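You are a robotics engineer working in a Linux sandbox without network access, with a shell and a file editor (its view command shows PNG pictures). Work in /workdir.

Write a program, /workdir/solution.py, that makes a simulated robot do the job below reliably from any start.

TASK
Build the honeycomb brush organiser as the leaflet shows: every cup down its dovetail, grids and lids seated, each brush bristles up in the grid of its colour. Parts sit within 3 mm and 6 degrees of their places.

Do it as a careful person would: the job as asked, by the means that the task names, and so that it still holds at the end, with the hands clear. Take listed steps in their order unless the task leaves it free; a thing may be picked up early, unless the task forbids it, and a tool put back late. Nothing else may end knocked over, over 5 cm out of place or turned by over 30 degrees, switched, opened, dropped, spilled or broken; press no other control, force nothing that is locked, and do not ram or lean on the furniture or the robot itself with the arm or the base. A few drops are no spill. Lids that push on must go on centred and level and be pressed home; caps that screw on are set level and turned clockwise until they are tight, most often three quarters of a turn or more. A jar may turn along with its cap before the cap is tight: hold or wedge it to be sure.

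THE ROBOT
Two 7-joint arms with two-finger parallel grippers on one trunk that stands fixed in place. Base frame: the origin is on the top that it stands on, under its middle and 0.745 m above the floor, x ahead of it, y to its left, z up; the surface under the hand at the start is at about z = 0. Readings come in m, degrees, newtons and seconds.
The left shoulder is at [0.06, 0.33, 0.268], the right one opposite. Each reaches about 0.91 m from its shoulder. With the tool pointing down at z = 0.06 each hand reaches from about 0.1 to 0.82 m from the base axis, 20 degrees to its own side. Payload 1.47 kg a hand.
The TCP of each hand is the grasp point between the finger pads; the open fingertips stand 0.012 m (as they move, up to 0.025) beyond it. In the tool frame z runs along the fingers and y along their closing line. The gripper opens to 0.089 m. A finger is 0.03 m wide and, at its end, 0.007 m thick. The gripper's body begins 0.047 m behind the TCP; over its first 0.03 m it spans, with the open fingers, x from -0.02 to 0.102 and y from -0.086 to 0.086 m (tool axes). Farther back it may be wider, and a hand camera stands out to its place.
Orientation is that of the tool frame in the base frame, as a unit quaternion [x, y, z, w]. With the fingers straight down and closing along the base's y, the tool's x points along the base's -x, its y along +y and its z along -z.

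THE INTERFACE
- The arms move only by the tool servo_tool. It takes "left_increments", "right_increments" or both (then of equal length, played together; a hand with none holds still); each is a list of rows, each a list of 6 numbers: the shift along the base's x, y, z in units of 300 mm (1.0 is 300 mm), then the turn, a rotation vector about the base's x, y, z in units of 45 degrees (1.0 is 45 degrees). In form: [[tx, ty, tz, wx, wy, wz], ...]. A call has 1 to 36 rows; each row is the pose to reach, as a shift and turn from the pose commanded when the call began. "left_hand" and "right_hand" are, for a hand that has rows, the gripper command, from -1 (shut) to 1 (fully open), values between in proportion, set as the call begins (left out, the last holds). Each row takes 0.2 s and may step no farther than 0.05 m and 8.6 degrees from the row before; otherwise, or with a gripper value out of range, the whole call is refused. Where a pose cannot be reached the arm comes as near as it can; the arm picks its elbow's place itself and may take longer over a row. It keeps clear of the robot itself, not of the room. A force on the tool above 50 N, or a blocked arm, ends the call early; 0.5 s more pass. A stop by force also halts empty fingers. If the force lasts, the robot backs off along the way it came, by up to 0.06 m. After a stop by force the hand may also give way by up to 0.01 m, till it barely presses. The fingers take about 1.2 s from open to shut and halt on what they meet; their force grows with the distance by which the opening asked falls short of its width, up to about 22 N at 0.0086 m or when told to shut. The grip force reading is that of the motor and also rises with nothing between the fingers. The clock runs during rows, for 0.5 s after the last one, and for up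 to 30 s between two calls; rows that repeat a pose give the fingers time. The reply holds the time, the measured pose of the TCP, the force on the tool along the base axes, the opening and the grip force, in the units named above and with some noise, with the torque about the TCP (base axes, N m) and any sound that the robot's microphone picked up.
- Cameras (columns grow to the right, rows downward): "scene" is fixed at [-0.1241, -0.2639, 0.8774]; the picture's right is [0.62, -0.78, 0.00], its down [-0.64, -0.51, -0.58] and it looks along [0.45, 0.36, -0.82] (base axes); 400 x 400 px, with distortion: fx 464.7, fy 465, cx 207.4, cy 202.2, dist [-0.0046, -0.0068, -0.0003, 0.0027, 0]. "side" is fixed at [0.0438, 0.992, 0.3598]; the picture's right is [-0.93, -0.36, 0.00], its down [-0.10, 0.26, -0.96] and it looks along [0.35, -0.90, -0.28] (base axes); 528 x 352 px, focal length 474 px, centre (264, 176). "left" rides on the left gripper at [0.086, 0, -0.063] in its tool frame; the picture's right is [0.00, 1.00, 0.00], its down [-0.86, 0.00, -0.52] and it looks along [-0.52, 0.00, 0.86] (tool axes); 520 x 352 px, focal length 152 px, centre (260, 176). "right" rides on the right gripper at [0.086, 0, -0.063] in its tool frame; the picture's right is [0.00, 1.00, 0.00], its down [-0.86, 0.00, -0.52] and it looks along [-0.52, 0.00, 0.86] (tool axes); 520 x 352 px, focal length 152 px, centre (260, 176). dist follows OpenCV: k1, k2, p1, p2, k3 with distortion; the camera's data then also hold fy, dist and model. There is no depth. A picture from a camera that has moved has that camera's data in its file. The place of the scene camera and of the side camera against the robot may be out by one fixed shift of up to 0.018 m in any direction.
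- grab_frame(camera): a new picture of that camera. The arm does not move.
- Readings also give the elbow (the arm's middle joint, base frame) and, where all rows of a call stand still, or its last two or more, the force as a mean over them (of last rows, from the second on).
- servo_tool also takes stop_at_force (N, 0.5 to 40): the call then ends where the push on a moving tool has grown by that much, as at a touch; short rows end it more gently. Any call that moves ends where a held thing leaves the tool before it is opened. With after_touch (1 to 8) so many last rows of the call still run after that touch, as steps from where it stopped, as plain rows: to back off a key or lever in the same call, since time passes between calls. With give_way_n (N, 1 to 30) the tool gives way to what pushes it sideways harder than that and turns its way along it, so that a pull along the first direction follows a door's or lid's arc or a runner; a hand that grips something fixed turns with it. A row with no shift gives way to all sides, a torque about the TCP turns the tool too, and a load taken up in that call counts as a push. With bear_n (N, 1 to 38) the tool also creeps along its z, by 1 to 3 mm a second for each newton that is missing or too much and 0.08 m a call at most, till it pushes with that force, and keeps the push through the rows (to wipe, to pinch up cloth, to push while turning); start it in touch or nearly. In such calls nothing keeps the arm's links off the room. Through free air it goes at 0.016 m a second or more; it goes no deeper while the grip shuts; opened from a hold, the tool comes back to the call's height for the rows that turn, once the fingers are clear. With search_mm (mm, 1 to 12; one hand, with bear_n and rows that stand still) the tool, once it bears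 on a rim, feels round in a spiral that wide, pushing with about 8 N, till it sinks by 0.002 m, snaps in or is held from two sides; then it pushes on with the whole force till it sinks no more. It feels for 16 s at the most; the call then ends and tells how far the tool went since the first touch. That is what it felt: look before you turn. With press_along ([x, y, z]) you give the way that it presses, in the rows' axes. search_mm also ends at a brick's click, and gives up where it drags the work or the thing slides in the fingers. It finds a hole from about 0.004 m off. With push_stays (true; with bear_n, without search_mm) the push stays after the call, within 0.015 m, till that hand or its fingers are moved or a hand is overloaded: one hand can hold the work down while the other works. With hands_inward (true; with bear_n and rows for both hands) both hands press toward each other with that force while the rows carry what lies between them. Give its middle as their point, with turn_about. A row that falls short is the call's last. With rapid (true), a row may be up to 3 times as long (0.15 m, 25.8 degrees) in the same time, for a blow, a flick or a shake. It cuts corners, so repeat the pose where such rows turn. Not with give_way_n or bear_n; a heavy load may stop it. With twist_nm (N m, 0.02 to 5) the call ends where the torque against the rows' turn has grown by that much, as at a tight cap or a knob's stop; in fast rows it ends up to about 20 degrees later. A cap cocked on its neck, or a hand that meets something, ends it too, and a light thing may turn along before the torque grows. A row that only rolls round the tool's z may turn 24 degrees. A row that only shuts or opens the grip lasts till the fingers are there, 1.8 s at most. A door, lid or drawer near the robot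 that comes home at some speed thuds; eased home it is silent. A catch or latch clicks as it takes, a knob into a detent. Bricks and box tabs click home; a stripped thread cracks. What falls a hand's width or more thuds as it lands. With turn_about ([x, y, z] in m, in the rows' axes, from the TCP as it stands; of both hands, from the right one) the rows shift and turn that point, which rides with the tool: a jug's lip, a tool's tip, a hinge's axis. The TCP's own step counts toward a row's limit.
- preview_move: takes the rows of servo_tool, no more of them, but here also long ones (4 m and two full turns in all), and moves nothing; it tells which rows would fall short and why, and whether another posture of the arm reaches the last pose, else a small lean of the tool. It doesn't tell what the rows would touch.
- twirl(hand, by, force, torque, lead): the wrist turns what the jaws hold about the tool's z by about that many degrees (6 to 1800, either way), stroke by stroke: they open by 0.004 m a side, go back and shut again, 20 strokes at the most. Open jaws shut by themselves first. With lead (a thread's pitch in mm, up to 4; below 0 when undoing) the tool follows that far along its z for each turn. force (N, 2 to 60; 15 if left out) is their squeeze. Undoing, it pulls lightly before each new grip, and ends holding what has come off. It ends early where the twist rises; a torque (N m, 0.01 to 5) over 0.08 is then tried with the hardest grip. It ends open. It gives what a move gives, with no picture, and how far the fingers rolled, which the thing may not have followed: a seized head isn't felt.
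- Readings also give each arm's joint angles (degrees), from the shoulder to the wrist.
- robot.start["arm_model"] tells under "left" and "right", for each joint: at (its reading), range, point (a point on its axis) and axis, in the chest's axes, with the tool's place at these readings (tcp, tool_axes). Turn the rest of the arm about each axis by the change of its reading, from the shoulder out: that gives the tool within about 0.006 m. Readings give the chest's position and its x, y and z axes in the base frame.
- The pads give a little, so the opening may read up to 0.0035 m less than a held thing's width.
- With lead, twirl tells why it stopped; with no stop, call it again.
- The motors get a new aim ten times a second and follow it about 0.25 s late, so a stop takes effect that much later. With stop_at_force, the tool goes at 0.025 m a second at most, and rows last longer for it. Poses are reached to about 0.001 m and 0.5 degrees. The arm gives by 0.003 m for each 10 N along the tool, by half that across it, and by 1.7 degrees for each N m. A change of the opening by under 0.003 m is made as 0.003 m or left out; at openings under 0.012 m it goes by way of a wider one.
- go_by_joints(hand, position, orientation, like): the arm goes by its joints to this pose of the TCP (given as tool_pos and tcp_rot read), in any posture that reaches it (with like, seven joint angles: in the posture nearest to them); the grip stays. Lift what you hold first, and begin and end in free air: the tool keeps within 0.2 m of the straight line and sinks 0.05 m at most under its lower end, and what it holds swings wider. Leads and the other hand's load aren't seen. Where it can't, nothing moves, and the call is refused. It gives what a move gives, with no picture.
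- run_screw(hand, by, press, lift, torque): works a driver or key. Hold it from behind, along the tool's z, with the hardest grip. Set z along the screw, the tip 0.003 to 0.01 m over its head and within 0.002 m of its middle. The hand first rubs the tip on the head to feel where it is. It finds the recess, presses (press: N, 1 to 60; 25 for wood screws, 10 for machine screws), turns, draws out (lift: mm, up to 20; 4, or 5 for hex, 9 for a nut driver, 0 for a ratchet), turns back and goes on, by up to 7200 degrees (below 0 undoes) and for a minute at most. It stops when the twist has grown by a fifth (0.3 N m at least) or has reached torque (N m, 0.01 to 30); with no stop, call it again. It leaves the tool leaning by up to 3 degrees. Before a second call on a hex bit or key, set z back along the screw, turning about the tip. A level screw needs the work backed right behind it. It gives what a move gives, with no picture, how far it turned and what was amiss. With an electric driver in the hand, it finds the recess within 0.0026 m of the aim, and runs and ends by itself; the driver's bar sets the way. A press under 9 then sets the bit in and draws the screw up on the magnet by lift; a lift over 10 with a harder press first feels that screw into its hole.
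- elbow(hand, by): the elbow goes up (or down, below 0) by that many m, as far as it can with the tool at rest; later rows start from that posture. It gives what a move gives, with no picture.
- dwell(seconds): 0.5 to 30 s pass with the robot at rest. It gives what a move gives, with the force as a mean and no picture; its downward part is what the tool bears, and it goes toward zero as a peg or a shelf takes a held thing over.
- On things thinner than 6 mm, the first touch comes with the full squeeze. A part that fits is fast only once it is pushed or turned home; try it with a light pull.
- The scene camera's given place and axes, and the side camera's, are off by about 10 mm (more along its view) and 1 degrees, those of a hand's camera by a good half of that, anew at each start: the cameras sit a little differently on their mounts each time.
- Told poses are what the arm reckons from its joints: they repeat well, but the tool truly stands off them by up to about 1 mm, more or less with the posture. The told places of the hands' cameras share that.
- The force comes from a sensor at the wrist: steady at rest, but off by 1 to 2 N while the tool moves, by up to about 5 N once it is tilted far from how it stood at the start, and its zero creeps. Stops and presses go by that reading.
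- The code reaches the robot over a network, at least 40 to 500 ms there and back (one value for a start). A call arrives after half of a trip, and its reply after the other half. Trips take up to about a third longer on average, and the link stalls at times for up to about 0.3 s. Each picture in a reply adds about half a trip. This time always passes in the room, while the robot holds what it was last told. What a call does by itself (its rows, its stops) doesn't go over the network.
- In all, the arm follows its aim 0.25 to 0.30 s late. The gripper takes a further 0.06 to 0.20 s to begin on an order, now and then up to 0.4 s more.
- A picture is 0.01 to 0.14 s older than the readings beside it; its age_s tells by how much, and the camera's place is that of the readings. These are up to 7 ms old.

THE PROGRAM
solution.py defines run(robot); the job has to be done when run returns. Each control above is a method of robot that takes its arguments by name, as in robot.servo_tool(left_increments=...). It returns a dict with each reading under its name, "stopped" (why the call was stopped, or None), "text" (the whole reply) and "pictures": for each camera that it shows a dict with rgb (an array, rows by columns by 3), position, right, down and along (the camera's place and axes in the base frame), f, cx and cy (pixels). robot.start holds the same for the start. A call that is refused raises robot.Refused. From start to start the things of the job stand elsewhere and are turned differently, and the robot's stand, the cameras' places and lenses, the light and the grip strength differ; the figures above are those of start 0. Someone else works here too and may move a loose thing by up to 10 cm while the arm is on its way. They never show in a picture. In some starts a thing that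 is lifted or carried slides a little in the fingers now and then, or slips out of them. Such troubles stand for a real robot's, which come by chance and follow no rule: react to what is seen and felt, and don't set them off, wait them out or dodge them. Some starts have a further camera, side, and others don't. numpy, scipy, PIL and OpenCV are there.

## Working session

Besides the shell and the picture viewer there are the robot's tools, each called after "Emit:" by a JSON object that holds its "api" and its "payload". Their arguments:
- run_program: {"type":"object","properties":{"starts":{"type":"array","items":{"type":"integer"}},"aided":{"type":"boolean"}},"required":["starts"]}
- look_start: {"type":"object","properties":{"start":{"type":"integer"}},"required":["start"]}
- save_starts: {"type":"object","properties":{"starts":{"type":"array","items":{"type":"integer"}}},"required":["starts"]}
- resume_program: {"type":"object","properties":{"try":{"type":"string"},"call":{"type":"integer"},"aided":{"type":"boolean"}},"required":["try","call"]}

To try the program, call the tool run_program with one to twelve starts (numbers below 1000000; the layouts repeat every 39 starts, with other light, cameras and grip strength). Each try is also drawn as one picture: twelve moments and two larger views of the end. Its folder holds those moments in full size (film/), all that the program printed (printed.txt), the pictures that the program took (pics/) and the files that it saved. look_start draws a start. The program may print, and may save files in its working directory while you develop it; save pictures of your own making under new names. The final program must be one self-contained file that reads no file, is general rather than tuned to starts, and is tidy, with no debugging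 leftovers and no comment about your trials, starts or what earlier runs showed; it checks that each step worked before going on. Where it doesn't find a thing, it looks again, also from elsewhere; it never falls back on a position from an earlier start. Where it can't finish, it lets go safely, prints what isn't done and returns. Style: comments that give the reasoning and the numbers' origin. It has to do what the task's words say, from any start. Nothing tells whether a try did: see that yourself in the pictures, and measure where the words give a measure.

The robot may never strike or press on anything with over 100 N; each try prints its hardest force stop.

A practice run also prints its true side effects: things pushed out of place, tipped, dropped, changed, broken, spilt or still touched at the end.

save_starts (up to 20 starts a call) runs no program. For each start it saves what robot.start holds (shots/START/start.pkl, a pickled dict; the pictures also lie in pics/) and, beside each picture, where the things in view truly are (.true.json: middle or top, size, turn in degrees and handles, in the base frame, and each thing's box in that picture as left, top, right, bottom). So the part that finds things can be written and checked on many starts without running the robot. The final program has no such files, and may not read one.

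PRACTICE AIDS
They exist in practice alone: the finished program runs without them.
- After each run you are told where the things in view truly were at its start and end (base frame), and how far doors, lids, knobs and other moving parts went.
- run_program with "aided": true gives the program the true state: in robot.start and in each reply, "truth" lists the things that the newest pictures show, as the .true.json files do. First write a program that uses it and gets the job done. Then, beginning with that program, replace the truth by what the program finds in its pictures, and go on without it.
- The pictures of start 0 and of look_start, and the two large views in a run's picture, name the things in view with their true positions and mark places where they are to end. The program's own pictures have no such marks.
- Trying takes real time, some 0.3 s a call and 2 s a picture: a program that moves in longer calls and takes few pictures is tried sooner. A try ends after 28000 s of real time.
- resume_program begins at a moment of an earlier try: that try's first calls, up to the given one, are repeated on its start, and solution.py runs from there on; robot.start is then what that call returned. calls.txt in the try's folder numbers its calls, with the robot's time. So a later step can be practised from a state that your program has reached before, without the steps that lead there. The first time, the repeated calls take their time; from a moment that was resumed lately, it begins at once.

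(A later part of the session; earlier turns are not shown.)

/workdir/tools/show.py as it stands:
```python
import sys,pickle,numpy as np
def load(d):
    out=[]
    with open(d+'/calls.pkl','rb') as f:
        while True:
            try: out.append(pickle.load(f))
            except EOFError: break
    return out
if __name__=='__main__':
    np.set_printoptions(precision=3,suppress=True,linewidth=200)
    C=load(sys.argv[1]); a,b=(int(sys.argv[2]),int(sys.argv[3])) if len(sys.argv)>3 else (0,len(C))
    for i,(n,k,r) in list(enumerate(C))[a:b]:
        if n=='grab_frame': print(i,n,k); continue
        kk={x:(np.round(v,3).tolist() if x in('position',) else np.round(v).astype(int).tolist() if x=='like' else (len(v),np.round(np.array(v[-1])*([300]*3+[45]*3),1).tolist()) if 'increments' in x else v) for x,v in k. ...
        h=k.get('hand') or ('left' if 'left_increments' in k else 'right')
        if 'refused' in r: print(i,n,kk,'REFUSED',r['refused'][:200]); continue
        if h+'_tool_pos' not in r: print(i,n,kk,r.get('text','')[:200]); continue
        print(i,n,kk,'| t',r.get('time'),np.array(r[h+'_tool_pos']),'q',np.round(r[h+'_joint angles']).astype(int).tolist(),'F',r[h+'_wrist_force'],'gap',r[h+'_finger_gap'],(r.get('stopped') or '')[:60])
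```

```bash
cd /workdir && sed -n 1,340p src/h_job.py
```

```text
# ----------------------------------------------------------------------------
# The organiser, as the leaflet shows it.
# ----------------------------------------------------------------------------
class Slot:
    """A place in the organiser, given from the part that carries it. period: the turn after which a part is alike."""

    def __init__(self, kind, base, offset, period):
        self.kind, self.base, self.offset, self.period = kind, base, offset, period
        self.thing = None

    @property
    def pose(self):
        return self.base.thing.pose @ self.offset

    @property
    def depth(self):
        """How far a part goes down from where it would land if it missed."""
        if self.kind in BRUSHES:
            return LID_TOP - self.offset[2, 3]
        return HUB_TOP - PLATE_TOP if self.kind in CUPS else PLUG

    def targets(self):
        """The part's equal poses, each with its cost. The last cup's neighbours leave the fingers no
        room to take it all the way: it is let go with its rail wholly in the dovetail."""
        if self.kind in CUPS:
            return [(self.pose, 0)] + [(lifted(self.pose, lift), 1 + 100 * lift) for lift in (0.014, 0.017, 0.020)]
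        return [(self.pose @ spin(z=turn), 0) for turn in range(0, 360, self.period)]

    def feelers(self, outward, ahead, misses):
        """The offsets at which to try for the opening, given the ways out from the hub and toward the camera."""
        if self.kind in BRUSHES:
            # A hole takes a tip from 3.3 mm off. After a first miss it is better to measure the tip again.
            return [heading(bearing(ahead) + side) * 0.0035 * (k > 0) for k, side in enumerate((0, 0, 180, 90, 270)[:5 if misses else 1])]
        # A cup is not tried farther out, where its rail would pass the slot by.
        sides = (0, 180, 90, 270) if self.kind in CUPS else (0, 0, 120, 240, 60, 180, 300)
        return [heading(bearing(outward) + side) * 0.0018 * (k > 0) for k, side in enumerate(sides)]

    def distance(self, place):
        """How far the middle of a part at place is from where it belongs."""
        middle = UP * SHAPES[self.kind].middle[2]
        return np.linalg.norm(apply(place, middle) - apply(self.pose, middle))

    def settle(self, views, others):
        """Fit a part within the play that it has in this place. From a single start, the fit might
        take the inner edge of a cup's 2.5 mm wall for the outer."""
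        shape, lean = SHAPES[self.kind], 1 if self.kind in BRUSHES else 0.01
        starts = [self.pose @ shift(*aside) for aside in [(0, 0), *polygon(0.002, 4)]]
        fits = [refine(shape, start, views, others, (1, 1, 0.01, lean, lean, 1.5), NARROW) for start in starts]
        fits = [fit for fit in fits if self.distance(fit.pose) < 0.004] or [judge(shape, self.pose, views, others)]
        return max(fits, key=lambda fit: fit.support - 15 * self.distance(fit.pose))    # the nearer, in a near tie

    def seat(self, thing):
        self.thing, thing.slot = thing, self

    def vacate(self):
        self.thing.slot, self.thing = None, None


def leaflet_steps(stand):
    """The leaflet's steps, each a list of slots. Angles are about the hub: 0 is to the right, 90 the back."""
    root = Slot("stand", None, None, 60)
    root.seat(stand)
    cups = {angle: Slot(kind, root, spin(z=angle) @ shift(SEAT_RADIUS, 0, PLATE_TOP) @ spin(z=180), 360)
            for kind, angles in (("tall", (60, 120)), ("medium", (0, 180)), ("low", (240, 300))) for angle in angles}
    covers = [Slot(kind, cups[angle], shift(z=CUP_HEIGHT[cups[angle].kind] - PLUG) @ spin(z=180 - angle), 60 if kind == "lid" else 120)
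              for kind, angle in (("lid", 240), ("lid", 300), ("lid", 0), ("lid", 180), ("black grid", 120), ("purple grid", 60))]
    floor = CUP_FLOOR + PLUG - CUP_HEIGHT["tall"]
    brushes = [Slot(grid.kind.replace("grid", "brush"), grid, pose(heading(hole) * HOLE_RING + UP * floor), 15)
               for grid in covers[4:] for hole in HOLE_ANGLES]
    return [[slot for slot in cups.values() if slot.kind == kind] for kind in CUPS] + [covers, brushes]


def resting_places(thing, spots):
    """Poses, with their costs, in which a part can be put down to be taken anew: upright if the hand
    can manage it, else as near to that as will do, and not turned as it was the last times."""
    if thing.kind in CUPS:      # on its side, it lies on a flat other than the rail's
        ways = [(0, 0, 0)] + [(90, roll, 4) for roll in (60, 120, 180, 240, 300) if tilt_of(thing.pose) > 45]
    elif thing.kind in COVERS:  # from 50 degrees it still drops back onto its plug
        ways = [(0, 0, 0)] + [(tilt, roll, tilt / 15) for tilt in (25, 50) for roll in range(0, 360, 30) if tilt_of(thing.pose) > 60]
    else:
        ways = [(90, roll, 0) for roll in range(0, 360, 15)]
    places = []
    for (rank, spot), (tilt, roll, cost), yaw in itertools.product(enumerate(spots), ways, range(0, 360, 45)):
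        place = pose(spot, rotation((0, 0, yaw)) @ rotation((0, tilt, 0)) @ rotation((0, 0, roll))) @ shift(*-thing.shape.middle)
        cost += 0.3 * rank + 2 * sum(gap_between(place, earlier)[1] < 25 for earlier in thing.rested)
        places.append((lifted(place, -apply(place, thing.shape.skin)[:, 2].min()), cost))
    return places


# ----------------------------------------------------------------------------
# The job.
# ----------------------------------------------------------------------------
TRIES = 9           # for one slot; putting a part down to take it anew counts as one
ROUNDS = 3          # of building and inspecting
TOUCH = 5           # N: well above the 1 to 2 N by which the reading is off in motion


class Job:
    def __init__(self, robot):
        self.arms = [Arm(robot, "left"), Arm(robot, "right")]
        self.world = World()
        self.planner = Planner(self.world, self.arms)
        self.busy = self.arms[1]    # the one arm that is not at rest
        self.steps, self.doubtful = [], []
        self.scans = 0
        self.lost_at = None         # where a part was last known that has gone from there

    # Getting about.
    def use(self, arm):
        if arm is not self.busy:
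            self.travel(self.planner.rests[self.busy])
            self.busy = arm

    def move(self, arm, goal, near):
        """Swing the arm to goal, in a posture near the given one."""
        self.use(arm)
        joints = arm.solve(goal, near)
        stops = arm.allows(joints) and self.planner.route(arm, goal, joints)
        log("travel", arm.name, show(goal), np.round(joints).astype(int).tolist() if stops else None, stops and len(stops)) #DEV
        if not stops:
            raise Unreachable("the %s arm has no clear way to its goal" % arm.name)
        for stop in stops[:-1]:
            arm.swing(arm.forward(stop)[0], stop)
        arm.swing(goal, joints)

    def travel(self, station, goal=None):
        """Go to a station, or to a goal above it; one that proves out of reach is not planned for again."""
        try:
            self.move(station.arm, station.tool if goal is None else goal, station.joints)
        except Unreachable:
            self.planner.refused.append(station)
            raise

    def rise(self, arm, stand_off=0.0):
        """Draw the hand back along its fingers, then lift it above the things."""
        backed = arm.aim @ shift(z=-stand_off)
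        goal = self.planner.above(backed, arm.gap, self.planner.space(arm.held), load_of(arm.held, arm.grasp))
        if stand_off:
            arm.glide(backed, 0.06)
        if gap_between(goal, backed)[0] > 0.002:
            arm.glide(goal, 0.1)

    def peek(self, arm, point, height, back, sides, pitch):
        """A picture from a viewpoint, as a list: empty if the arm cannot get there."""
        station = self.planner.viewpoint(arm, point, height, back, sides, pitch)
        with contextlib.suppress(Unreachable):
            if station:
                self.travel(station)
                return [arm.look()]
        return []

    def look_round(self, arm, point, count=3, back=0.08, pitch=5):
        """Pictures of a point from several sides. The lens is wide: the hand need not come nearer than 0.26 m to its foot."""
        way = (point - arm.shoulder) * (1, 1, 0)
        point = point + unit(way) * max(0, 0.26 - np.linalg.norm(way))
        outward = bearing(way) + 25 * (self.scans % 3)
        sides = np.linspace(-120, 120, count) * (1 if (arm.joints[6] > 0) == (arm.name == "right") else -1)
        return [view for side in sides
                for view in self.peek(arm, point, 0.25, back, outward + side + np.array([0, 25, -25]), pitch)]

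    def look_over(self, arm, point):
        """The same from above and then aslant, which shows heights and how the brushes lean."""
        return self.look_round(arm, point, 3) + self.look_round(arm, point, 4, 0.17, -15)

    def nearer_arm(self, point):
        return self.busy if self.busy.held else self.arms[int(point[1] < -0.05)]

    # Finding things.
    def scan(self, arm):
        """Pictures from 0.3 m up, in a zigzag over the arm's half of the table. Each new scan takes other places."""
        ys = np.arange(0.1, 0.7, 0.08) if arm.name == "left" else np.arange(-0.36, 0.1, 0.08)
        views = []
        for k, y in enumerate(ys + 0.02 * (self.scans // 2)):
            point = np.array([0.25 if (k + self.scans) % 2 else 0.41, y, 0])
            views += self.peek(arm, point, 0.3, 0, bearing(arm.shoulder - point) + np.array([35, -35, 80, -80]), 15)
        return views

    def calibrate(self, arm, middle, views):
        """Take the hub from four sides and slants, and fit the camera's place on the hand to that."""
        outward = bearing(middle - arm.shoulder)
        for side, pitch, back, height in ((120, 10, 0.02, 0.29), (40, -25, 0.07, 0.23), (-40, 0, 0.05, 0.275), (-120, -25, 0.09, 0.23)):
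            side *= 1 if arm.name == "left" else -1
            # Where the robot itself is in the way, the view is turned a little or taken from farther out.
            for aside, turn in itertools.product(((0, 0, 0), (0.05, 0, 0), (0.05, -0.05, 0), (0.1, -0.05, 0)), (0, 30, -30)):
                taken = self.peek(arm, middle + aside, height, back, [outward + side + turn], pitch)
                views += taken
                if taken:
                    break
        fits = [(view, find_stand([view], middle, 0.025)) for view in views
                if view.arm is arm and np.linalg.norm((view.camera[:3, 3] - middle)[:2]) < 0.2]
        sightings = [(view, fit.pose) for view, fit in fits if fit]
        if len(sightings) < 2:
            raise Setback("the %s camera does not see the stand well enough" % arm.name)
        if self.world.stand:
            fit = calibrate(arm, sightings, self.world.stand.pose, 0.7)
        else:
            start = upright(np.median([place[:3, 3] for _, place in sightings], axis=0) * (1, 1, 0), yaw_of(sightings[-1][1]))
            fit = calibrate(arm, sightings, start, 10)
        log("calibrated", arm.name, len(sightings), "%.2f" % fit.support, show(fit.pose), diff(np.eye(4), arm.camera_error)) #DEV
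        if fit.support < 0.45:
            arm.camera_error = np.eye(4)
            raise Setback("the %s camera's views of the stand do not agree" % arm.name)
        return fit.pose

    def survey(self):
        """Find the stand, calibrate both cameras on it, and find the leaflet and the parts."""
        left, right = self.arms
        self.world.things.clear()
        self.world.stand = None
        views = self.scan(left)
        fits = [find_stand([view], view.camera[:3, 3], 0.16) for view in views if view.camera[1, 3] < 0.45]
        fit = max(filter(None, fits), key=lambda fit: fit.support * np.sqrt(fit.seen), default=None)
        if not fit:
            raise Setback("the stand is not in sight")
        place = self.calibrate(left, fit.pose[:3, 3] * (1, 1, 0), views)
        # The stand is alike from six sides. Its back, for the tall cups, is the side away from the robot.
        self.world.stand = self.world.add("stand", like_turn(place, spin(z=-90)))
        views += self.scan(right)
        self.calibrate(right, place[:3, 3], views)
        leaflet = find_leaflet(views)
        if not leaflet:
            raise Setback("the leaflet is not in sight")
        self.world.add("leaflet", leaflet.pose)
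        self.world.note_bare_table(views)
        self.steps = leaflet_steps(self.world.stand)
        self.world.seek(views, CUPS + COVERS)
        self.report() #DEV
        brushes = self.world.of_kind(*BRUSHES)
        if brushes and any(map(self.world.missing, BRUSHES)):     # in their rack they hide each other
            self.search_near(np.mean([brush.middle for brush in brushes], axis=0), ())
        if any(map(self.world.missing, KIT)):
            self.search_table(CUPS + COVERS)

    def report(self): #DEV
        log("world", "; ".join(t.kind + show(t.pose) + (str(t.votes.round().astype(int).tolist()) if t.kind in CUPS else "") for t in self.world.things), "missing", [k for k in KIT if self.world.missing(k)]) #DEV

    def search_table(self, may_lie):
        self.scans += 1
        views = [view for arm in (self.busy, self.planner.other(self.busy)) for view in self.scan(arm)]
        self.world.review(views)
        self.world.seek(views, may_lie)
        self.report() #DEV

    def search_near(self, point, may_lie=KIT):
        """Look for missing parts round a point: someone may have moved one by 0.1 m, or it fell there."""
        views = self.look_round(self.nearer_arm(point), point, 4)
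        self.world.review(views)
        self.world.seek(views, may_lie, np.maximum(point[:2] - 0.15, TABLE[0]), np.minimum(point[:2] + 0.15, TABLE[1]))
        self.report() #DEV

    def lose(self, thing, why):
        self.world.things.remove(thing)
        self.lost_at = thing.middle
        raise Setback("the %s %s" % (thing.kind, why))

    def sight(self, arm, thing):
        """Settle a loose part's pose in a new picture."""
        view, others, before = arm.look(), self.world.bodies(thing), thing.pose
        slack = (2, 2, 1, 1.5, 1.5, 0.01) if thing.kind in BRUSHES else (3, 3, 2, 3, 3, 4)
        fit = refine(fitting_shape(thing.kind), thing.pose, [view], others, slack)
        log("sight", thing.kind, "%.2f %d" % (fit.support, fit.seen), "like %.2f" % likeness(thing.kind, fit.pose, [view], others), diff(before, fit.pose)) #DEV
        if fit.support < REFUTED:
            self.lose(thing, "is not where it was")
        thing.pose = fit.pose
        if thing.kind in CUPS:
            thing.weigh([view], others)
            log("rail", thing.votes.round().astype(int).tolist()) #DEV
        if gap_between(before, thing.pose)[1] > 20:
            raise Setback("the %s is turned otherwise than it seemed" % thing.kind)

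    def study(self, cup):
        """Make sure of a cup's rail and mouth: look along one that lies, and from all round if doubt remains."""
        arm, others = self.nearer_arm(cup.middle), self.world.bodies(cup)
        for end in (0, 180) if lies(cup.pose) else ():
            sides = bearing(cup.pose[:3, 2]) % 180 + end + np.array([0, 20, -20, 40, -40])
            cup.weigh(self.peek(arm, cup.middle, 0.2, 0.19, sides, -15), others)
            log("ends", show(cup.pose), cup.votes.round().astype(int).tolist()) #DEV
        if cup.in_doubt:
            cup.weigh(self.look_round(arm, cup.middle), others)
            log("more rail", cup.votes.round().astype(int).tolist()) #DEV

    def follow_stand(self, arm, view):
        if not self.world.track_stand([view]):
            self.rise(arm)
            self.world.track_stand(self.look_round(arm, self.world.stand.pose[:3, 3]), search_round=True)
            raise Setback("the stand is not where it was")

    def sight_held(self, arm, view):
        """Measure how the part sits in the fingers. Tells whether that is sure; a brush's tip has to be where expected."""
        thing, grasp = arm.held, arm.grasp
        if arm.gap < grasp.width - 0.005:
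            raise Setback("the fingers have closed further")
        before = view.tool @ inverse(grasp.taken) #DEV
        if thing.kind in BRUSHES:
            thing.pose, tip = fit_held_brush(thing.shape, view, grasp.tool)
            sure = tip is not None and abs(tip) < 0.002
        else:
            # Each fit starts anew from how the part was taken, so that the pictures' errors do not add up.
            fit, slid = fit_held(thing.shape, view, grasp.taken, 5 if thing.kind in COVERS else 0.7)
            thing.pose, sure = fit.pose, fit.support > REFUTED
            if slid:
                grasp.taken = inverse(fit.pose) @ view.tool
                log("slid") #DEV
        log("held", thing.kind, diff(inverse(view.tool) @ before, inverse(view.tool) @ thing.pose), truly(thing)) #DEV
        grasp.tool = inverse(thing.pose) @ view.tool
        return sure

    def show_held(self, arm):
        """Hold the part at other places until it stands out against what lies behind it. Tells whether it did."""
        start, joints, sure = arm.aim, arm.joints, False
        aside = np.cross(UP, start[:3, 0])
        for rise, across in ((0.04, 0), (0.02, 0.05), (0.02, -0.05), (0.08, 0), (0.06, 0.1), (0.06, -0.1)):
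            with contextlib.suppress(Unreachable):
                if not sure:
                    self.move(arm, pose(UP * rise + unit(aside) * across) @ start, joints)
                    sure = self.sight_held(arm, arm.look())
        self.move(arm, start, joints)
        return sure

    # Taking and leaving parts.
    def pick(self, thing, grasp, station):
        arm = station.arm

        def backed():
            return thing.pose @ grasp.tool @ shift(z=-grasp.stand_off)

        self.travel(station, self.planner.above(lifted(backed(), 0.04), grasp.opening, self.planner.space()))
        arm.set_gap(grasp.opening)
        self.sight(arm, thing)
        if not arm.can_follow([backed(), thing.pose @ grasp.tool]):
            self.planner.refused.append(station)
            raise Unreachable("the %s hand cannot get down to the %s" % (arm.name, thing.kind))
        arm.glide(backed(), 0.1)
        self.sight(arm, thing)
        if gap_between(arm.tool, backed())[0] > 0.0015:
            arm.glide(backed())
        left = arm.probe(thing.pose @ grasp.tool, TOUCH)
        log("down", diff(thing.pose @ grasp.tool, arm.tool), arm.force) #DEV
```

```bash
cd /workdir && sed -n 341,700p src/h_job.py
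```

```text
        if left > 0.003:
            self.rise(arm, grasp.stand_off)
            self.lose(thing, "or something beside it stopped the fingers")
        arm.set_gap(0)
        log("grip %.4f" % arm.gap, arm.force) #DEV
        if not -0.0045 < arm.gap - grasp.width < 0.003:     # the pads give by up to 3.5 mm
            arm.set_gap(grasp.opening)
            self.rise(arm, grasp.stand_off)
            self.lose(thing, "is not between the fingers")
        # The jaws centre the part, whatever the pictures said.
        held = inverse(arm.tool) @ thing.pose
        held[1, 3] = inverse(grasp.tool)[1, 3]
        held[:3, :3] = grasp.tool[:3, :3].T
        arm.held, arm.grasp = thing, copy.copy(grasp)
        arm.grasp.tool = arm.grasp.taken = inverse(held)
        self.rise(arm)

    def let_go(self, arm):
        thing, grasp = arm.held, arm.grasp
        thing.pose = arm.tool @ inverse(grasp.tool)
        arm.held = None
        arm.set_gap(grasp.width + RELEASE)
        self.rise(arm, grasp.stand_off)
        return thing

    def way_to_rest(self, thing, slot):
        """The way to a free spot of the table; if it can be had, to one from which the part can be taken on."""
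        places = resting_places(thing, self.world.free_spots(thing))
        # Only a cup has to meet its slot in one certain turn.
        bound = slot and thing.kind == slot.kind and thing.kind in CUPS and tilt_of(thing.pose) < 110
        holds = self.planner.holds(thing, slot.targets() if bound else None)
        return (holds and self.planner.transfer([thing], places, self.busy, False, holds)
                or self.planner.transfer([thing], places, self.busy, False))

    def put_down(self, arm, slot=None):
        thing, way = arm.held, self.way_to_rest(arm.held, slot)
        if not way:
            raise Setback("there is no spot to put the %s down" % thing.kind)
        _, grasp, _, _, station = way
        place = station.tool @ inverse(grasp.tool)
        log("put down", thing.kind, show(place)) #DEV
        self.travel(station, self.planner.above(station.tool, arm.gap, self.planner.space(thing), load_of(thing, grasp)))
        sure = self.sight_held(arm, arm.look())
        station.check(place @ grasp.tool)
        if sure:
            arm.glide(lifted(place @ grasp.tool, 0.025), 0.1)
        arm.probe(lifted(place @ grasp.tool, -0.001), 3)
        self.let_go(arm)
        thing.rested.append(place)
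        self.sight(arm, thing)

    def aim_at(self, arm, slot):
        """Measure the held part and its place in one picture, so that the camera's errors cancel."""
        view = arm.look()
        sure = self.sight_held(arm, view)
        self.follow_stand(arm, view)
        base = slot.base.thing
        if base is not self.world.stand:
            fit = slot.base.settle([view], self.world.bodies(base))
            log("base %.2f %d" % (fit.support, fit.seen), diff(base.pose, fit.pose), truly(Thing(base.kind, fit.pose))) #DEV
            if fit.support > PLAUSIBLE and fit.seen > 15:
                base.pose = fit.pose
        return sure

    def insert(self, slot, k, station, misses):
        arm = station.arm
        thing, space = arm.held, self.planner.space(arm.held)
        lift = slot.targets()[k][0][2, 3] - slot.pose[2, 3]

        def over(height, out=0.0):
            """The tool's pose with the part at height above its seat, and that far out from the hub."""
            outward = unit((slot.pose - self.world.stand.pose)[:3, 3] * (1, 1, 0))
            return pose(UP * (height - lift) + outward * out) @ slot.targets()[k][0] @ arm.grasp.tool

        self.travel(station, self.planner.above(station.tool, arm.gap, space, load_of(thing, arm.grasp)))
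        if not (self.aim_at(arm, slot) or self.show_held(arm) or thing.kind in BRUSHES):
            raise Setback("the %s does not show in the fingers as it should" % thing.kind)
        station.check(over(lift))
        # Wait just above what borders on the way down; a cover, higher, so as not to hide its cup.
        wait = space.top(slot.pose[:3, 3], 0.009 if slot.kind in BRUSHES else 0.036) + 0.007 - slot.pose[2, 3]
        wait = max(wait, 0.042 * (slot.kind in COVERS))
        # A neighbour may lean 3 mm into the way. So cups and covers come down farther out, and move in at the last.
        out = 0.006 * (slot.kind not in BRUSHES)
        if not arm.can_follow([over(wait, out), over(lift)]):
            self.planner.refused.append(station)
            raise Unreachable("the %s hand cannot get down to the stand" % arm.name)
        for _ in range(3):
            arm.glide(over(wait, out), 0.08)
            self.aim_at(arm, slot)
            station.check(over(lift))
            distance, angle = gap_between(arm.tool, over(wait, out))
            if distance < 0.002 and angle < 1.5:
                break
        entry = slot.depth + 0.006
        if arm.probe(over(entry, out), TOUCH) > 0.004:
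            raise Setback("something is in the way of the %s" % thing.kind)
        for aside in slot.feelers(unit((over(0, 1) - over(0))[:3, 3]), arm.aim[:3, 0], misses):
            arm.settle(pose(aside) @ over(entry))
            log("entry", np.round(aside * 1000, 1), diff(over(entry), arm.tool), arm.force) #DEV
            if (self.lower_brush if slot.kind in BRUSHES else self.push_home)(arm, slot, over(lift)):
                break
            arm.glide(lifted(arm.aim, over(entry)[2, 3] - arm.aim[2, 3]))
        else:
            raise Setback("the %s does not find its way in" % thing.kind)
        self.let_go(arm)
        view = arm.look()
        self.follow_stand(arm, view)
        # Taking a part out again is the greater risk, so one picture alone does not condemn it.
        if not (self.is_seated(thing, slot, [view]) or self.is_seated(thing, slot, self.look_over(arm, thing.middle))):
            thing.votes[:], self.lost_at = 0, thing.middle
            raise Setback("the %s is not seated" % thing.kind)
        slot.seat(thing)

    def push_home(self, arm, slot, seat):
        """Lower a cup or cover until it bears, with the tool about at seat. False if it does not enter."""
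        def short():
            return arm.tool[2, 3] - seat[2, 3]

        def height():
            return (arm.tool @ inverse(arm.grasp.tool))[2, 3] - slot.pose[2, 3]

        def guided():
            """A cup with its whole rail in the dovetail slides home by itself, however it binds in the hand."""
            return slot.kind in CUPS and height() < HUB_TOP - PLATE_TOP - RAIL_TOP + 0.003

        def lower(force, **options):
            arm.probe(lifted(arm.aim, seat[2, 3] - beyond - arm.aim[2, 3]), force, **options)
            log("lower", force, diff(seat, arm.tool), arm.force) #DEV

        # One camera judges heights to 3 mm. So aim that far past the seat, unless the part is to be let go above it.
        beyond = 0.003 * (height() - short() < 0.005)
        lower(TOUCH)
        if height() > slot.depth - 0.003:
            lower(2 * TOUCH)        # enough for a chamfer to push a cup along its play
        if height() > slot.depth - 0.003:
            return False
        # What has entered and rubs is pushed harder, the hand yielding sideways so that it does not bind.
        if short() > 0.0015 or slot.kind in COVERS:
            lower(12, give_way_n=2)
        if short() > 0.003 and not guided():
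            lower(25, give_way_n=2)
        if short() > 0.0045 and not guided() or np.linalg.norm((arm.tool - seat)[:2, 3]) > 0.004:
            raise Setback("the %s does not go down into its place" % slot.kind)
        return True

    def lower_brush(self, arm, slot, seat):
        """Lower a brush onto the cup's floor. False if it lands on the grid instead."""
        def lower(height, *touch, **options):
            arm.probe(lifted(arm.aim, seat[2, 3] + height - arm.aim[2, 3]), *touch, **options)
            log("lower", touch, diff(seat, arm.tool), arm.force) #DEV
            return arm.tool[2, 3] - seat[2, 3] - height < 0.004

        # A stop takes 0.25 s. At 8 mm a second the push stays so light that the brush does not pivot in the fingers.
        if not lower(slot.depth - 0.009, 3, 0.008):
            return False
        if not (lower(0.003, TOUCH) or lower(0.003, 2 * TOUCH, give_way_n=1.5)):
            raise Setback("the %s does not go down into its place" % slot.kind)
        lower(-0.002, 2.5, 0.005)       # a brush that drops the last millimetre may come to lean
        return True

    def is_seated(self, thing, slot, views):
        """Measure a part against its place. Once in, its fit holds it within 1.5 mm, and the pictures add up to 2.5 mm."""
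        others, brush = self.world.bodies(thing), thing.kind in BRUSHES
        # It lies anywhere between where it was let go and its seat.
        fall = thing.pose[2, 3] - slot.pose[2, 3]
        free = max((refine(thing.shape, lifted(thing.pose, -drop), views, others, (2, 2, 3, 3, 3, 0.01 if brush else 3))
                    for drop in np.linspace(fall, 0, int(abs(fall) / 0.004) + 1)), key=lambda fit: fit.support)
        home = slot.settle(views, others)
        angle = tilt_of(free.pose) if brush else gap_between(like_turn(free.pose, slot.pose, slot.period), slot.pose)[1]
        near = slot.distance(free.pose) < 0.004 and angle < 5
        middle = shift(*thing.shape.middle * UP) #DEV
        log("seated?", thing.kind, "%.2f %d" % (free.support, free.seen), diff(slot.pose @ middle, like_turn(free.pose, slot.pose, slot.period) @ middle), "home %.2f" % home.support, diff(slot.pose @ middle, home.pose @ middle)) #DEV
        # A fit that strays counts only if it is clearly the better. Thin brushes, which hide each other, bear least.
        seated = max(home.support, free.support) > PLAUSIBLE - 0.1 * brush and (near or home.support > free.support - 0.06)
        if seated and thing.kind in CUPS:   # it has to be mouth up, and a rail that shows on an outer side is not in the dovetail
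            rail = sum(rail_votes(thing.kind, home.pose, view, others) for view in views)
            mouth = sum(mouth_vote(thing.kind, home.pose, view, others) for view in views)
            log("rail after", rail.round().astype(int).tolist(), "mouth %.0f" % mouth) #DEV
            seated = rail[2:5].max() < SURE and mouth > -SURE / 2
        if seated or free.support > PLAUSIBLE:
            thing.pose = (home if seated else free).pose
        return seated

    # The order of work.
    def in_the_way(self, slot):
        """Loose parts that lie in a slot or over it."""
        reach = 0.012 if slot.kind in BRUSHES else 0.036
        return [thing for thing in self.world.loose() if thing is not self.busy.held
                and np.hypot(*(thing.skin - slot.pose[:3, 3]).T[:2]).min() < reach]

    def fetch(self, slot):
        """Take a part for the slot; failing that, one that has to be put elsewhere first."""
        if self.lost_at is not None:
            point, self.lost_at = self.lost_at, None
            self.search_near(point)
        for thing in self.in_the_way(slot):     # one that slipped, or was doubted, may be in its place after all
            if thing.kind == slot.kind and self.is_seated(thing, slot, self.look_over(self.arms[0], thing.middle)):
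                return slot.seat(thing)
        if not self.world.loose(slot.kind):
            self.search_table([slot.kind])
        parts, blockers = self.world.loose(slot.kind), self.in_the_way(slot)
        if not parts:
            raise Setback("no %s is in sight" % slot.kind)
        for cup in parts if slot.kind in CUPS else ():
            self.study(cup)
        way = self.planner.transfer([part for part in parts if set(blockers) <= {part}], slot.targets(), self.busy)
        neighbours = [thing for thing in self.world.loose(*CUPS, *COVERS) if thing not in parts
                      and min(np.linalg.norm(thing.middle - part.middle) for part in parts) < 0.1]
        for thing in blockers + parts + neighbours:
            way = way or self.way_to_rest(thing, slot)
        if not way:
            self.search_near(parts[0].middle)
            raise Setback("no grasp fits a %s" % slot.kind)
        thing, grasp, station, _, end = way
        log("PICK", thing.kind, show(thing.pose), station.arm.name, "grasp", show(grasp.tool @ spin(x=180)), "cost %.1f %.1f %.1f" % (grasp.cost, station.cost, end.cost), "F" * int(station.joints[5] < 0), "to", show(end.tool @ inverse(grasp.tool))) #DEV
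        self.pick(thing, grasp, station)

    def deliver(self, slot, misses):
        """Fit the held part. Where that is not on, or has failed again and again, put it down to take it anew."""
        arm = self.busy
        way = (arm.held.kind == slot.kind and misses < 4 and not self.in_the_way(slot)
               and self.planner.transfer([arm.held], slot.targets(), arm))
        if way:
            self.insert(slot, way[3], way[4], misses)
        else:
            self.put_down(arm, slot)

    def recover(self):
        """After a setback: learn whether the hand still holds its part, and lift it clear."""
        arm = self.busy
        if arm.held:
            arm.set_gap(0)
            if arm.gap < 0.004:
                self.world.things.remove(arm.held)
                self.lost_at, arm.held = arm.tool[:3, 3], None
                print("The part has slipped out of the fingers.")
        self.rise(arm)

    def attempt(self, step):
        try:
            step()
            return True
        except (Setback, ValueError) as setback:    # a fit that has nothing to go by fails with the latter
            print("Setback: %s." % setback)
            if isinstance(setback, ValueError): print("CRASH", _tb.format_exc()) #DEV
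            self.count = getattr(self, "count", 0) + 1 #DEV
            if self.count > 14: raise SystemError("dev abort") #DEV
        try:
            self.recover()
        except Setback as setback:
            print("Setback: %s." % setback)
        return False

    def fill(self, slot):
        misses = 0
        for _ in range(TRIES):
            if slot.thing or not slot.base.thing:
                return
            if not self.busy.held:
                misses = 0
                self.attempt(lambda: self.fetch(slot))
            if self.busy.held:
                misses += not self.attempt(lambda: self.deliver(slot, misses))

    def slots(self):
        return [slot for step in self.steps for slot in step]

    def inspect(self):
        """Look the organiser over from all round, and take up again what is out of its place."""
        middle = self.world.stand.pose[:3, 3]
        views = self.look_over(self.arms[0], middle)
        if not (self.world.track_stand(views) or self.world.track_stand(views, search_round=True)):
            raise Setback("the stand is not where it was")
        self.doubtful = []
        for slot in reversed(self.slots()):
            thing = slot.thing
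            if (thing and judge(thing.shape, thing.pose, views, self.world.bodies(thing)).seen > 25
                    and not self.is_seated(thing, slot, views)):
                if any(other.thing and other.base is slot for other in self.slots()):
                    self.doubtful.append(slot)      # it carries others, which sit well
                else:
                    slot.vacate()
                    thing.votes[:], self.lost_at = 0, middle

    def empty_hand(self):
        """Put down what is held; failing a good spot, right where the hand is, by touch."""
        arm = self.busy
        for _ in range(2):
            if arm.held:
                self.attempt(lambda: self.put_down(arm))
        if arm.held:
            arm.probe(lifted(arm.aim, -lowest(arm.aim, arm.gap, load_of(arm.held, arm.grasp))), 3)
            self.let_go(arm)

    def work(self):
        for self.scans in range(3):
            if self.attempt(self.survey):
                break
        for _ in range(ROUNDS if self.steps else 0):
            for step in self.steps:
                for slot in self.planner.order([slot for slot in step if slot.base.thing and not slot.thing]):
                    self.fill(slot)
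            self.attempt(self.empty_hand)
            self.attempt(self.inspect)
            if all(slot.thing for slot in self.slots()):
                break

    def finish(self):
        self.attempt(self.recover)
        self.attempt(self.empty_hand)
        self.attempt(lambda: self.travel(self.planner.rests[self.busy]))
        undone = [slot.kind for slot in self.slots() if not slot.thing or slot in self.doubtful]
        if not self.steps:
            print("Not done: nothing is built, as the stand or the leaflet was not found.")
        elif undone:
            print("Not done: these parts are not in their places: %s." % ", ".join(undone))
        else:
            print("Done: all 18 parts are in their places.")


def run(robot):
    job = Job(robot)
    global JOB; JOB = job #DEV
    try:
        job.work()
    finally:
        job.count = -9 #DEV
        job.finish()
```

```bash
cd /workdir && cat tools/lib.py && cat tools/dryall.sh && cat tools/held.py && ls /tmp/*.py
```

```text
import sys,glob,pickle,json,numpy as np,os
sys.path.insert(0,'/workdir/tools')
np.set_printoptions(precision=3,suppress=True,linewidth=200)
from show import load
for _f in sorted(glob.glob('/workdir/src/*.py')):
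    exec(compile(open(_f).read(),_f,'exec'),globals())
class Fake:
    class Refused(Exception): pass
    def __init__(s,start): s.start=start
def replay(d):
    C=load(d); rb=Fake(C[0][2]); A={n:Arm(rb,n) for n in('left','right')}; V=[]
    for i,(n,k,r) in enumerate(C):
        if 'left_tool_pos' in r:
            for a in A.values(): a.take(r)
        for c,p in (r.get('pictures') or {}).items():
            if c in A: v=View(p,A[c]); v.n=i; V.append(v)
    return C,A,V
def ray(v,px):
    c=v.camera; return c[:3,3],c[:3,:3]@np.array([*((np.array(px)-v.centre)/v.focal),1])
def tri(obs):
    M=np.zeros((3,3));b=np.zeros(3)
    for o,d in obs:
        d=d/np.linalg.norm(d);P=np.eye(3)-np.outer(d,d);M+=P;b+=P@o
    return np.linalg.solve(M,b)
def montage(ims,out,nc=3,s=1):
    ims=[cv2.resize(np.ascontiguousarray(i),None,fx=s,fy=s,interpolation=cv2.INTER_CUBIC) if s!=1 else i for i in ims]
    H=max(i.shape[0] for i in ims);W=max(i.shape[1] for i in ims)
    ims=[cv2.copyMakeBorder(i,0,H-i.shape[0],0,W-i.shape[1],0) for i in ims]
    nc=min(nc,len(ims))
    while len(ims)%nc: ims.append(ims[0]*0)
    cv2.imwrite(out,np.vstack([np.hstack(ims[k:k+nc]) for k in range(0,len(ims),nc)])[...,::-1])
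def truth(start):
    return start['truth']
def draw(v,items,s=2,others=()):
    im=cv2.resize(v.rgb,None,fx=s,fy=s,interpolation=cv2.INTER_CUBIC)
    for k,(shape,T) in enumerate(items):
        m=v.visible_edges(shape,T,[o for o in items if o[1] is not T]+list(others))
        px=(v.pixels(apply(inverse(v.camera)@T,m[:,:3]))+.5)*s-.5
        for p in px: cv2.circle(im,(int(p[0]*16),int(p[1]*16)),12,((255,0,0),(0,200,255),(255,255,0),(0,255,0))[k%4],-1,cv2.LINE_AA,4)
    return im
def survey(s,d=None,verbose=False):
    C,A,V=replay(d or f'runs/006_start{s}')
    S=np.array([t for t in C[0][2]['truth'] if 'stand' in t['name']][0]['centre'])*[1,1,0]
    stand=None
    for a in A.values():
        sg=[]
        for v in V:
            if v.arm is a and np.linalg.norm((v.camera[:3,3]-S)[:2])<.2:
                f=find_stand([v],S,.02)
                if f: sg.append((v,f.pose))
        first=stand is None
        if first: stand=upright(np.mean([p[:3,3] for _,p in sg],0)*[1,1,0],yaw_of(sg[0][1]))
        f=calibrate(a,sg,stand,10 if first else .7)
        if verbose: print(s,a.name,len(sg),'sup %.2f'%f.support,(f.pose[:3,3]-S)*1000,a.camera_error[:3,3]*1000,rotvec_of(a.camera_error))
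        if first: stand=f.pose
    return C,A,V,stand
NAMES={'tall':'tall','medium':'medium','low':'low','lid':'lid','black brush grid':'black grid','purple brush grid':'purple grid','black eye':'black brush','purple cheek':'purple brush','stand':'stand'}
def kind_of(t): return [v for k,v in NAMES.items() if k in t['name']][0]
def compare(W,tr,verbose=True):
    bad=0
    for t in tr:
        k=kind_of(t); c=[th for th in W.of_kind(k)]
        if not c: print('   MISSING',k); bad+=1; continue
        def cen(th): return apply(th.pose,(.003 if k in CUPS else 0,0,th.shape.middle[2]))
        th=min(c,key=lambda th:np.linalg.norm(cen(th)-t['centre'])); e=(cen(th)-t['centre'])*1000
        per={'lid':60,'stand':60}.get(k,120 if 'grid' in k else 360)
        dy=wrap(bearing(th.pose[:3,0])-t['yaw']-(180 if k in CUPS else 0),per) if k not in BRUSHES else 0
        flag=np.linalg.norm(e)>2.5 or abs(dy)>4 or abs(tilt_of(th.pose)-t['tilt'])>3
        bad+=flag
        if flag or verbose: print('  ','!!' if flag else '  ',k,e.round(1),'yaw %.0f tilt %.0f/%d'%(dy,tilt_of(th.pose),t['tilt']),th.votes.round(0) if k in CUPS else '')
    return bad
def resurvey(d,upto=None):
    """calibrated views of a job's run"""
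    C,A,V=replay(d); S=np.array([t for t in C[0][2]['truth'] if 'stand' in t['name']][0]['centre'])*[1,1,0] if 'truth' in C[0][2] else None
    import re
    for l in open(d+'/printed.txt'):
        m=re.search(r'calibrated (\w+) .*\((.*) y(.*) t0\) d\((.*)\|(.*)\)',l)
        if m:
            A[m[1]].camera_error=nudge([*map(float,m[4].split()),*map(float,m[5].split())])
            if m[1]=='left': stand=like_turn(upright([*map(float,m[2].split())],float(m[3])),spin(z=-90))
    t=0
    for i,(n,k,r) in enumerate(C):
        t=r.get('time',t)
        for v in V:
            if v.n==i: v.t=t
    return C,A,[v for v in V if v.n>0],stand
def job_at(d,t):
    """the job's state at the last picture before time t"""
    C=load(d); J=Job(Fake(C[0][2])); last=None
    for n,k,r in C:
        if r.get('time',0)>t: break
        if 'left_tool_pos' in r:
            for a in J.arms: a.take(r); a.aim=a.tool
        if 'snap' in r: last=(k['camera'],r['snap']); [a for a in J.arms if a.name==k['camera']][0].camera_error=r['snap']['err']
    name,s=last; W=J.world; J.busy=arm=[a for a in J.arms if a.name==name][0]
    for k,p,b in s['things']:
        th=W.add(k,p); th.built=b; th.votes-=30; th.votes[0,0]=0
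        if k=='stand': W.stand=th
    J.steps=leaflet_steps(W.stand)
    for sl in J.slots():
        if sl.base.thing:
            c=[th for th in W.of_kind(sl.kind) if th.built and not th.slot and np.linalg.norm((th.pose-sl.pose)[:3,3])<.007]
            if c: sl.seat(c[0])
    if s['held']:
        arm.held=W.add(s['held'],arm.tool@inverse(s['grasp'])); g=min(GRASPS[s['held']],key=lambda g:np.abs(g.tool-s['grasp']).sum())
        arm.grasp=copy.copy(g); arm.grasp.tool,arm.grasp.taken=s['grasp'],s['taken']
    W.place_rack()
    return J
def why(P,arm,thing,place,grasp,gap,space,over):
    tool=place@grasp.tool; backed=tool@shift(z=-grasp.stand_off)
    if lowest(tool, grasp.width) < np.clip(apply(place, thing.shape.skin)[:, 2].min(), 0, BOARD_TOP): return 'low'
    room=min(space.round_hand(s,gap,.007) for s in [tool, between(tool, backed, 0.5), backed, lifted(tool, 0.02), lifted(tool, 0.05), lifted(backed, 0.04)])
    poses=[tool, backed, P.above(tool, gap, space, load_of(thing, grasp)), P.above(lifted(backed, 0.04), gap, space)]
    o=[]
    for j in arm.postures(poses[0],over):
        ch=[arm.solve(g,j) for g in poses]
        o.append('j%d:'%j[2]+'/'.join('lim' if not arm.allows(l) else 'str' if l[3]<=42 else '%.0f'%(1000*P.body_slack(arm,l,gap,space)) for l in ch))
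    return 'room %.1f %s'%(room*1000,' '.join(o))
cd /workdir
(./py tools/dry.py 0 1 2 3 4 5 6 7 8 9 10 11 12 13 14 15 16 17 18 19 > /tmp/d1.txt 2>&1 &  ./py tools/dry.py 20 21 22 23 24 25 26 27 28 29 30 31 32 33 34 35 36 37 38 > /tmp/d2.txt 2>&1; wait); cat /tmp/d1.txt /tmp/d2.txt | awk '{s=$1" "$3" "$5; n=0; for(i=6;i<=NF;i++){ if($i ~ /NO|F|f/ || $i ~ /:[1-9]/) {s=s" "$i; n++}}; if(n) print s}' | cut -c1-200
from lib import *
d=sys.argv[1]; ts=list(map(float,sys.argv[2:]))
C,A,V,stand=resurvey(d)
ims=[]
for t in ts:
    v=min(V,key=lambda v:abs(v.t-t)); ims.append(v.rgb[10:290,190:330])
montage(ims,'v/a.png',4,3)
/tmp/b1.py
/tmp/b2.py
/tmp/b3.py
/tmp/c1.py
/tmp/d1.py
/tmp/solution_keep.py
/tmp/t.py
/tmp/t1.py
/tmp/t2.py
/tmp/t3.py
/tmp/t4.py
/tmp/t5.py
/tmp/t6.py
/tmp/t7.py
/tmp/t8.py
```

```bash
cd /workdir && cat /tmp/t8.py && cat tools/rec.py && cat tools/dry.py && cat tools/brief.sh && cat build.sh
```

```text
from lib import *
d=sys.argv[1]; C,A,V,stand=resurvey(d); arm=A[sys.argv[2]]; tmax=float(sys.argv[3])
T={}
for n,k,r in C[:60]:
    for t in r.get('truth') or (): T.setdefault((t['name'],tuple(np.round(np.array(t['centre'])*50))),t)
items=[]
for t in T.values():
    k=kind_of(t); c=np.array(t['centre'])
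    if t['tilt']>1: continue
    if k=='stand': items.append((STAND,upright(c*[1,1,0],t['yaw']))); continue
    items.append((SHAPES[k],upright(c,t['yaw']+(180 if k in CUPS else 0))@shift(-.0031 if k in CUPS else 0,0,-SHAPES[k].middle[2])))
views=[v for v in V if v.arm is arm and v.t<tmax]
print(len(items),len(views))
def show_e(): return diff(np.eye(4),arm.camera_error)
def sup(): return ' '.join('%.2f'%np.mean([judge(s,p,[v],[o for o in items if o[1] is not p]).support for s,p in items if np.linalg.norm(v.camera[:3,3]-p[:3,3])<.36] or [0]) for v in views)
print('run  ',show_e(),sup(),'stand %.2f'%judge(STAND,stand,views).support)
for spans in (WIDE,NARROW,NARROW):
    e=arm.camera_error
    terms=[(v,v.visible_edges(s,p,[o for o in items if o[1] is not p]),lambda x,told=v.told,p=p:inverse(told@e@nudge(x))@p) for v in views for s,p in items if np.linalg.norm(v.camera[:3,3]-p[:3,3])<.4]
    arm.camera_error=e@nudge(adjust(terms,np.array([6,6,12,1,1,1.]),spans))
print('truth',show_e(),sup(),'stand %.2f'%judge(STAND,stand,views).support)
if len(sys.argv)>4: montage([draw(v,items,2)[100:600,200:840] for v in views[-6:-2]],'v/a.png',2)


# ---- development only: record every call ----
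import pickle as _pk, time as _tm, traceback as _tb
_NAMES={'tall':'tall','medium':'medium','low':'low','lid':'lid','black brush grid':'black grid','purple brush grid':'purple grid','black eye':'black brush','purple cheek':'purple brush','stand':'stand'}
def _kind(t): return ([v for k,v in _NAMES.items() if k in t['name']]+[None])[0]
def _centre(kind,place): return apply(place,(.0031 if kind in CUPS else 0,0,SHAPES[kind].middle[2]))
class _Rec:
    def __init__(s,robot):
        s._r=robot; s.start=robot.start; s.Refused=robot.Refused; s.f=open('calls.pkl','wb'); s.n=0; s.t=0; s.truth=None; s.last={}; s.views=[]
        _pk.dump(('start',{},dict(robot.start,pictures={c:dict(p) for c,p in robot.start['pictures'].items()})),s.f)
    def truly(s,thing):
        c=[t for t in s.truth or () if _kind(t)==thing.kind]
        if not c: return ''
        m=_centre(thing.kind,thing.pose); t=min(c,key=lambda t:np.linalg.norm(m-t['centre']))
        e=JOB.busy.tool[:3,:3].T@(np.array(t['centre'])-m)*1000
        return 'TRUE(%.1f %.1f %.1f t%d/%.1f)'%(*e,t['tilt'],tilt_of(thing.pose))
    def __getattr__(s,name):
        def call(**k):
            try: r=getattr(s._r,name)(**k)
            except s.Refused as e:
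                _pk.dump((name,k,{'refused':str(e)}),s.f); s.f.flush(); print('   REFUSED',name,str(e)[:300]); raise
            s.n+=1; s.t=r.get('time',s.t); s.truth=r.get('truth',s.truth); extra={}
            if name=='grab_frame':
                a=[a for a in JOB.arms if a.name==k['camera']][0]
                extra['snap']=dict(held=a.held and a.held.kind,grasp=a.held and a.grasp.tool.copy(),taken=a.held and a.grasp.taken.copy(),err=a.camera_error.copy(),
                    things=[(t.kind,t.pose.copy(),bool(t.slot)) for t in JOB.world.things if t is not a.held and t.kind!='rack'])
                if s.truth: s.views=s.views[-3:]+[s.truth]
            _pk.dump((name,k,dict(r,pictures={c:dict(p) for c,p in (r.get('pictures') or {}).items()},**extra)),s.f); s.f.flush()
            if r.get('stopped') and 'as much as was asked' not in r['stopped']: print('   STOP',s.n,name,r['stopped'][:200])
            for l in r.get('text','').split('\n'):
                if 'sound' in l or 'heard' in l or 'thud' in l: print('   SOUND',s.n,l[:200])
            return r
        return call
    def verdict(s):
        T={(t['name'],tuple(t['centre'])):t for tr in s.views for t in tr}.values()
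        st=[t for t in T if _kind(t)=='stand']
        if not st or not JOB.world.stand: return
        P=like_turn(upright(np.array(st[-1]['centre'])*(1,1,0),st[-1]['yaw']),JOB.world.stand.pose); out=[]
        def nominal(slot): return P if slot.base is None else nominal(slot.base)@slot.offset
        for slot in JOB.slots():
            N=nominal(slot); m=_centre(slot.kind,N); c=[t for t in T if _kind(t)==slot.kind]
            if not c: out.append(slot.kind+'?'); continue
            t=min(c,key=lambda t:np.linalg.norm(m-t['centre'])); e=(t['centre']-m)*1000
            dy=0 if slot.kind in BRUSHES else wrap(t['yaw']-yaw_of(N)-180*(slot.kind in CUPS),slot.period)
            out.append('%s %.1f,%.0f t%d y%.0f'%(''.join(w[0] for w in slot.kind.split()) if ' ' in slot.kind else slot.kind[:2],np.hypot(*e[:2]),e[2],t['tilt'],dy))
        print('VERDICT',' | '.join(out))
_run=run
def run(robot):
    t=_tm.time(); c=_tm.process_time(); rec=_Rec(robot)
    global DEV; DEV=rec
    try: _run(rec); rec.verdict()
    except SystemError: print('DEV ABORT')
    except Exception: print('CRASH',_tb.format_exc())
    finally: print('calls',rec.n,'sim',rec.t,'real',round(_tm.time()-t),'cpu',round(_tm.process_time()-c))
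from lib import *
import time
def world_from_truth(s):
    T={}
    for f in glob.glob(f'shots/{s}/pics/*.true.json'):
        for t in json.load(open(f))['things']: T[(t['name'],tuple(t['centre']))]=t
    W=World()
    for t in T.values():
        k=kind_of(t); c=np.array(t['centre'])
        if k=='stand': W.stand=W.add(k,like_turn(upright(c*[1,1,0],t['yaw']),spin(z=-90))); continue
        P=upright(c,t['yaw']+(180 if k in CUPS else 0))@shift(-.003 if k in CUPS else 0,0,-SHAPES[k].middle[2])
        if t['tilt']>40: P[2,3]=0
        W.add(k,P)
    W.place_rack(); W.missing=lambda k:0
    xs=[apply(t.pose,t.shape.skin)[:,0].max() for t in W.things]
    W.add('leaflet',pose((max(.5,max(xs)+.005),.22,0),rotation((0,30,0))))
    return W
def dry(s,W=None,verbose=True):
    st=pickle.load(open(f'shots/{s}/start.pkl','rb')); J=Job(Fake(st)); 
    J.world=W=W or world_from_truth(s); P=J.planner; P.world=W
    for a in J.arms: a.joints=P.rests[a].joints; a.tool=P.rests[a].tool
    busy=J.arms[0]; steps=leaflet_steps(W.stand); t0=time.process_time(); out=[]; travel=0
    def go(a,goal,near):
        nonlocal travel
        q=a.solve(goal,near); r=a.allows(q) and P.route(a,goal,q)
        if not r: out.append('NOROUTE(%s %s->%s)'%(a.allows(q),a.joints.round().tolist(),None if q is None else q.round().tolist())); globals()['LAST']=(P,a,goal,q,a.joints.copy(),a.tool.copy(),a.held,a.grasp); os.environ.get('STOP') and 1/0
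        else:
            travel+=sum(np.abs(x-y).max() for x,y in zip([a.joints]+r,r))
            if len(r)>1: out.append('[%d]'%len(r))
        a.joints,a.tool=q,goal
    for sl in (sl for st in steps for sl in P.order(st)):
        parts=W.loose(sl.kind)
        if not parts:
            parts=[W.add(sl.kind,upright((.35,.75,0) if sl.kind in CUPS else (.22,-.08,.008) if sl.kind in COVERS else (.3,-.3,.008),17*s))]
        way=P.transfer(parts,sl.targets(),busy)
        if not way:
            out.append('NOPLAN '+sl.kind); th=parts[0]; th.pose=sl.pose; sl.seat(th); continue
        th,g,a,k,b=way; arm=a.arm
        if arm is not busy: go(busy,P.rests[busy].tool,P.rests[busy].joints); busy=arm
        arm.gap=g.opening
        go(arm,P.above(lifted(a.tool@shift(z=-g.stand_off),.04),g.opening,P.space()),a.joints)
        arm.held,arm.grasp=th,g; arm.gap=g.width
        arm.tool=P.above(a.tool,g.width,P.space(th),load_of(th,g)); arm.joints=arm.solve(arm.tool,a.joints)
        go(arm,P.above(b.tool,g.width,P.space(th),load_of(th,g)),b.joints)
        arm.held=None; th.pose=sl.pose; sl.seat(th)
        arm.tool=P.above(b.tool@shift(z=-g.stand_off),g.width,P.space()); arm.joints=arm.solve(arm.tool,b.joints)
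        out.append('%s%s:%.1f/%.1f/%.1f%s%s'%(sl.kind[:2],arm.name[0].upper(),g.cost,a.cost,b.cost,'F'*int(abs(a.joints[4])>100),'f'*int(abs(b.joints[4])>100))+('^' if k and sl.kind in CUPS else ''))
    print(s,'cpu %.0f travel %.0fs'%(time.process_time()-t0,travel/45),' '.join(out),flush=True)
if __name__=='__main__':
    for s in map(int,sys.argv[1:]): dry(s)
#!/bin/bash
# brief.sh dir : one line per part + setbacks
grep -E "Setback|PICK|search|put down|SOUND|STOP|slid|missing|slipped|entry [0-9]|Not done|ABORT|calls |seated\?" $1/printed.txt | sed -E 's/world stand.*missing/world missing/; s/ grasp \([^y]*/ g(/; s/ to \(.*//' | cut -c1-${2:-120}
#!/bin/bash
# build.sh [final]
cd /workdir
if [ "$1" = final ]; then cat src/*.py | grep -v '#DEV$' > solution.py; else cat src/*.py tools/rec.py > solution.py; fi
python -m py_compile solution.py && wc -l solution.py
```

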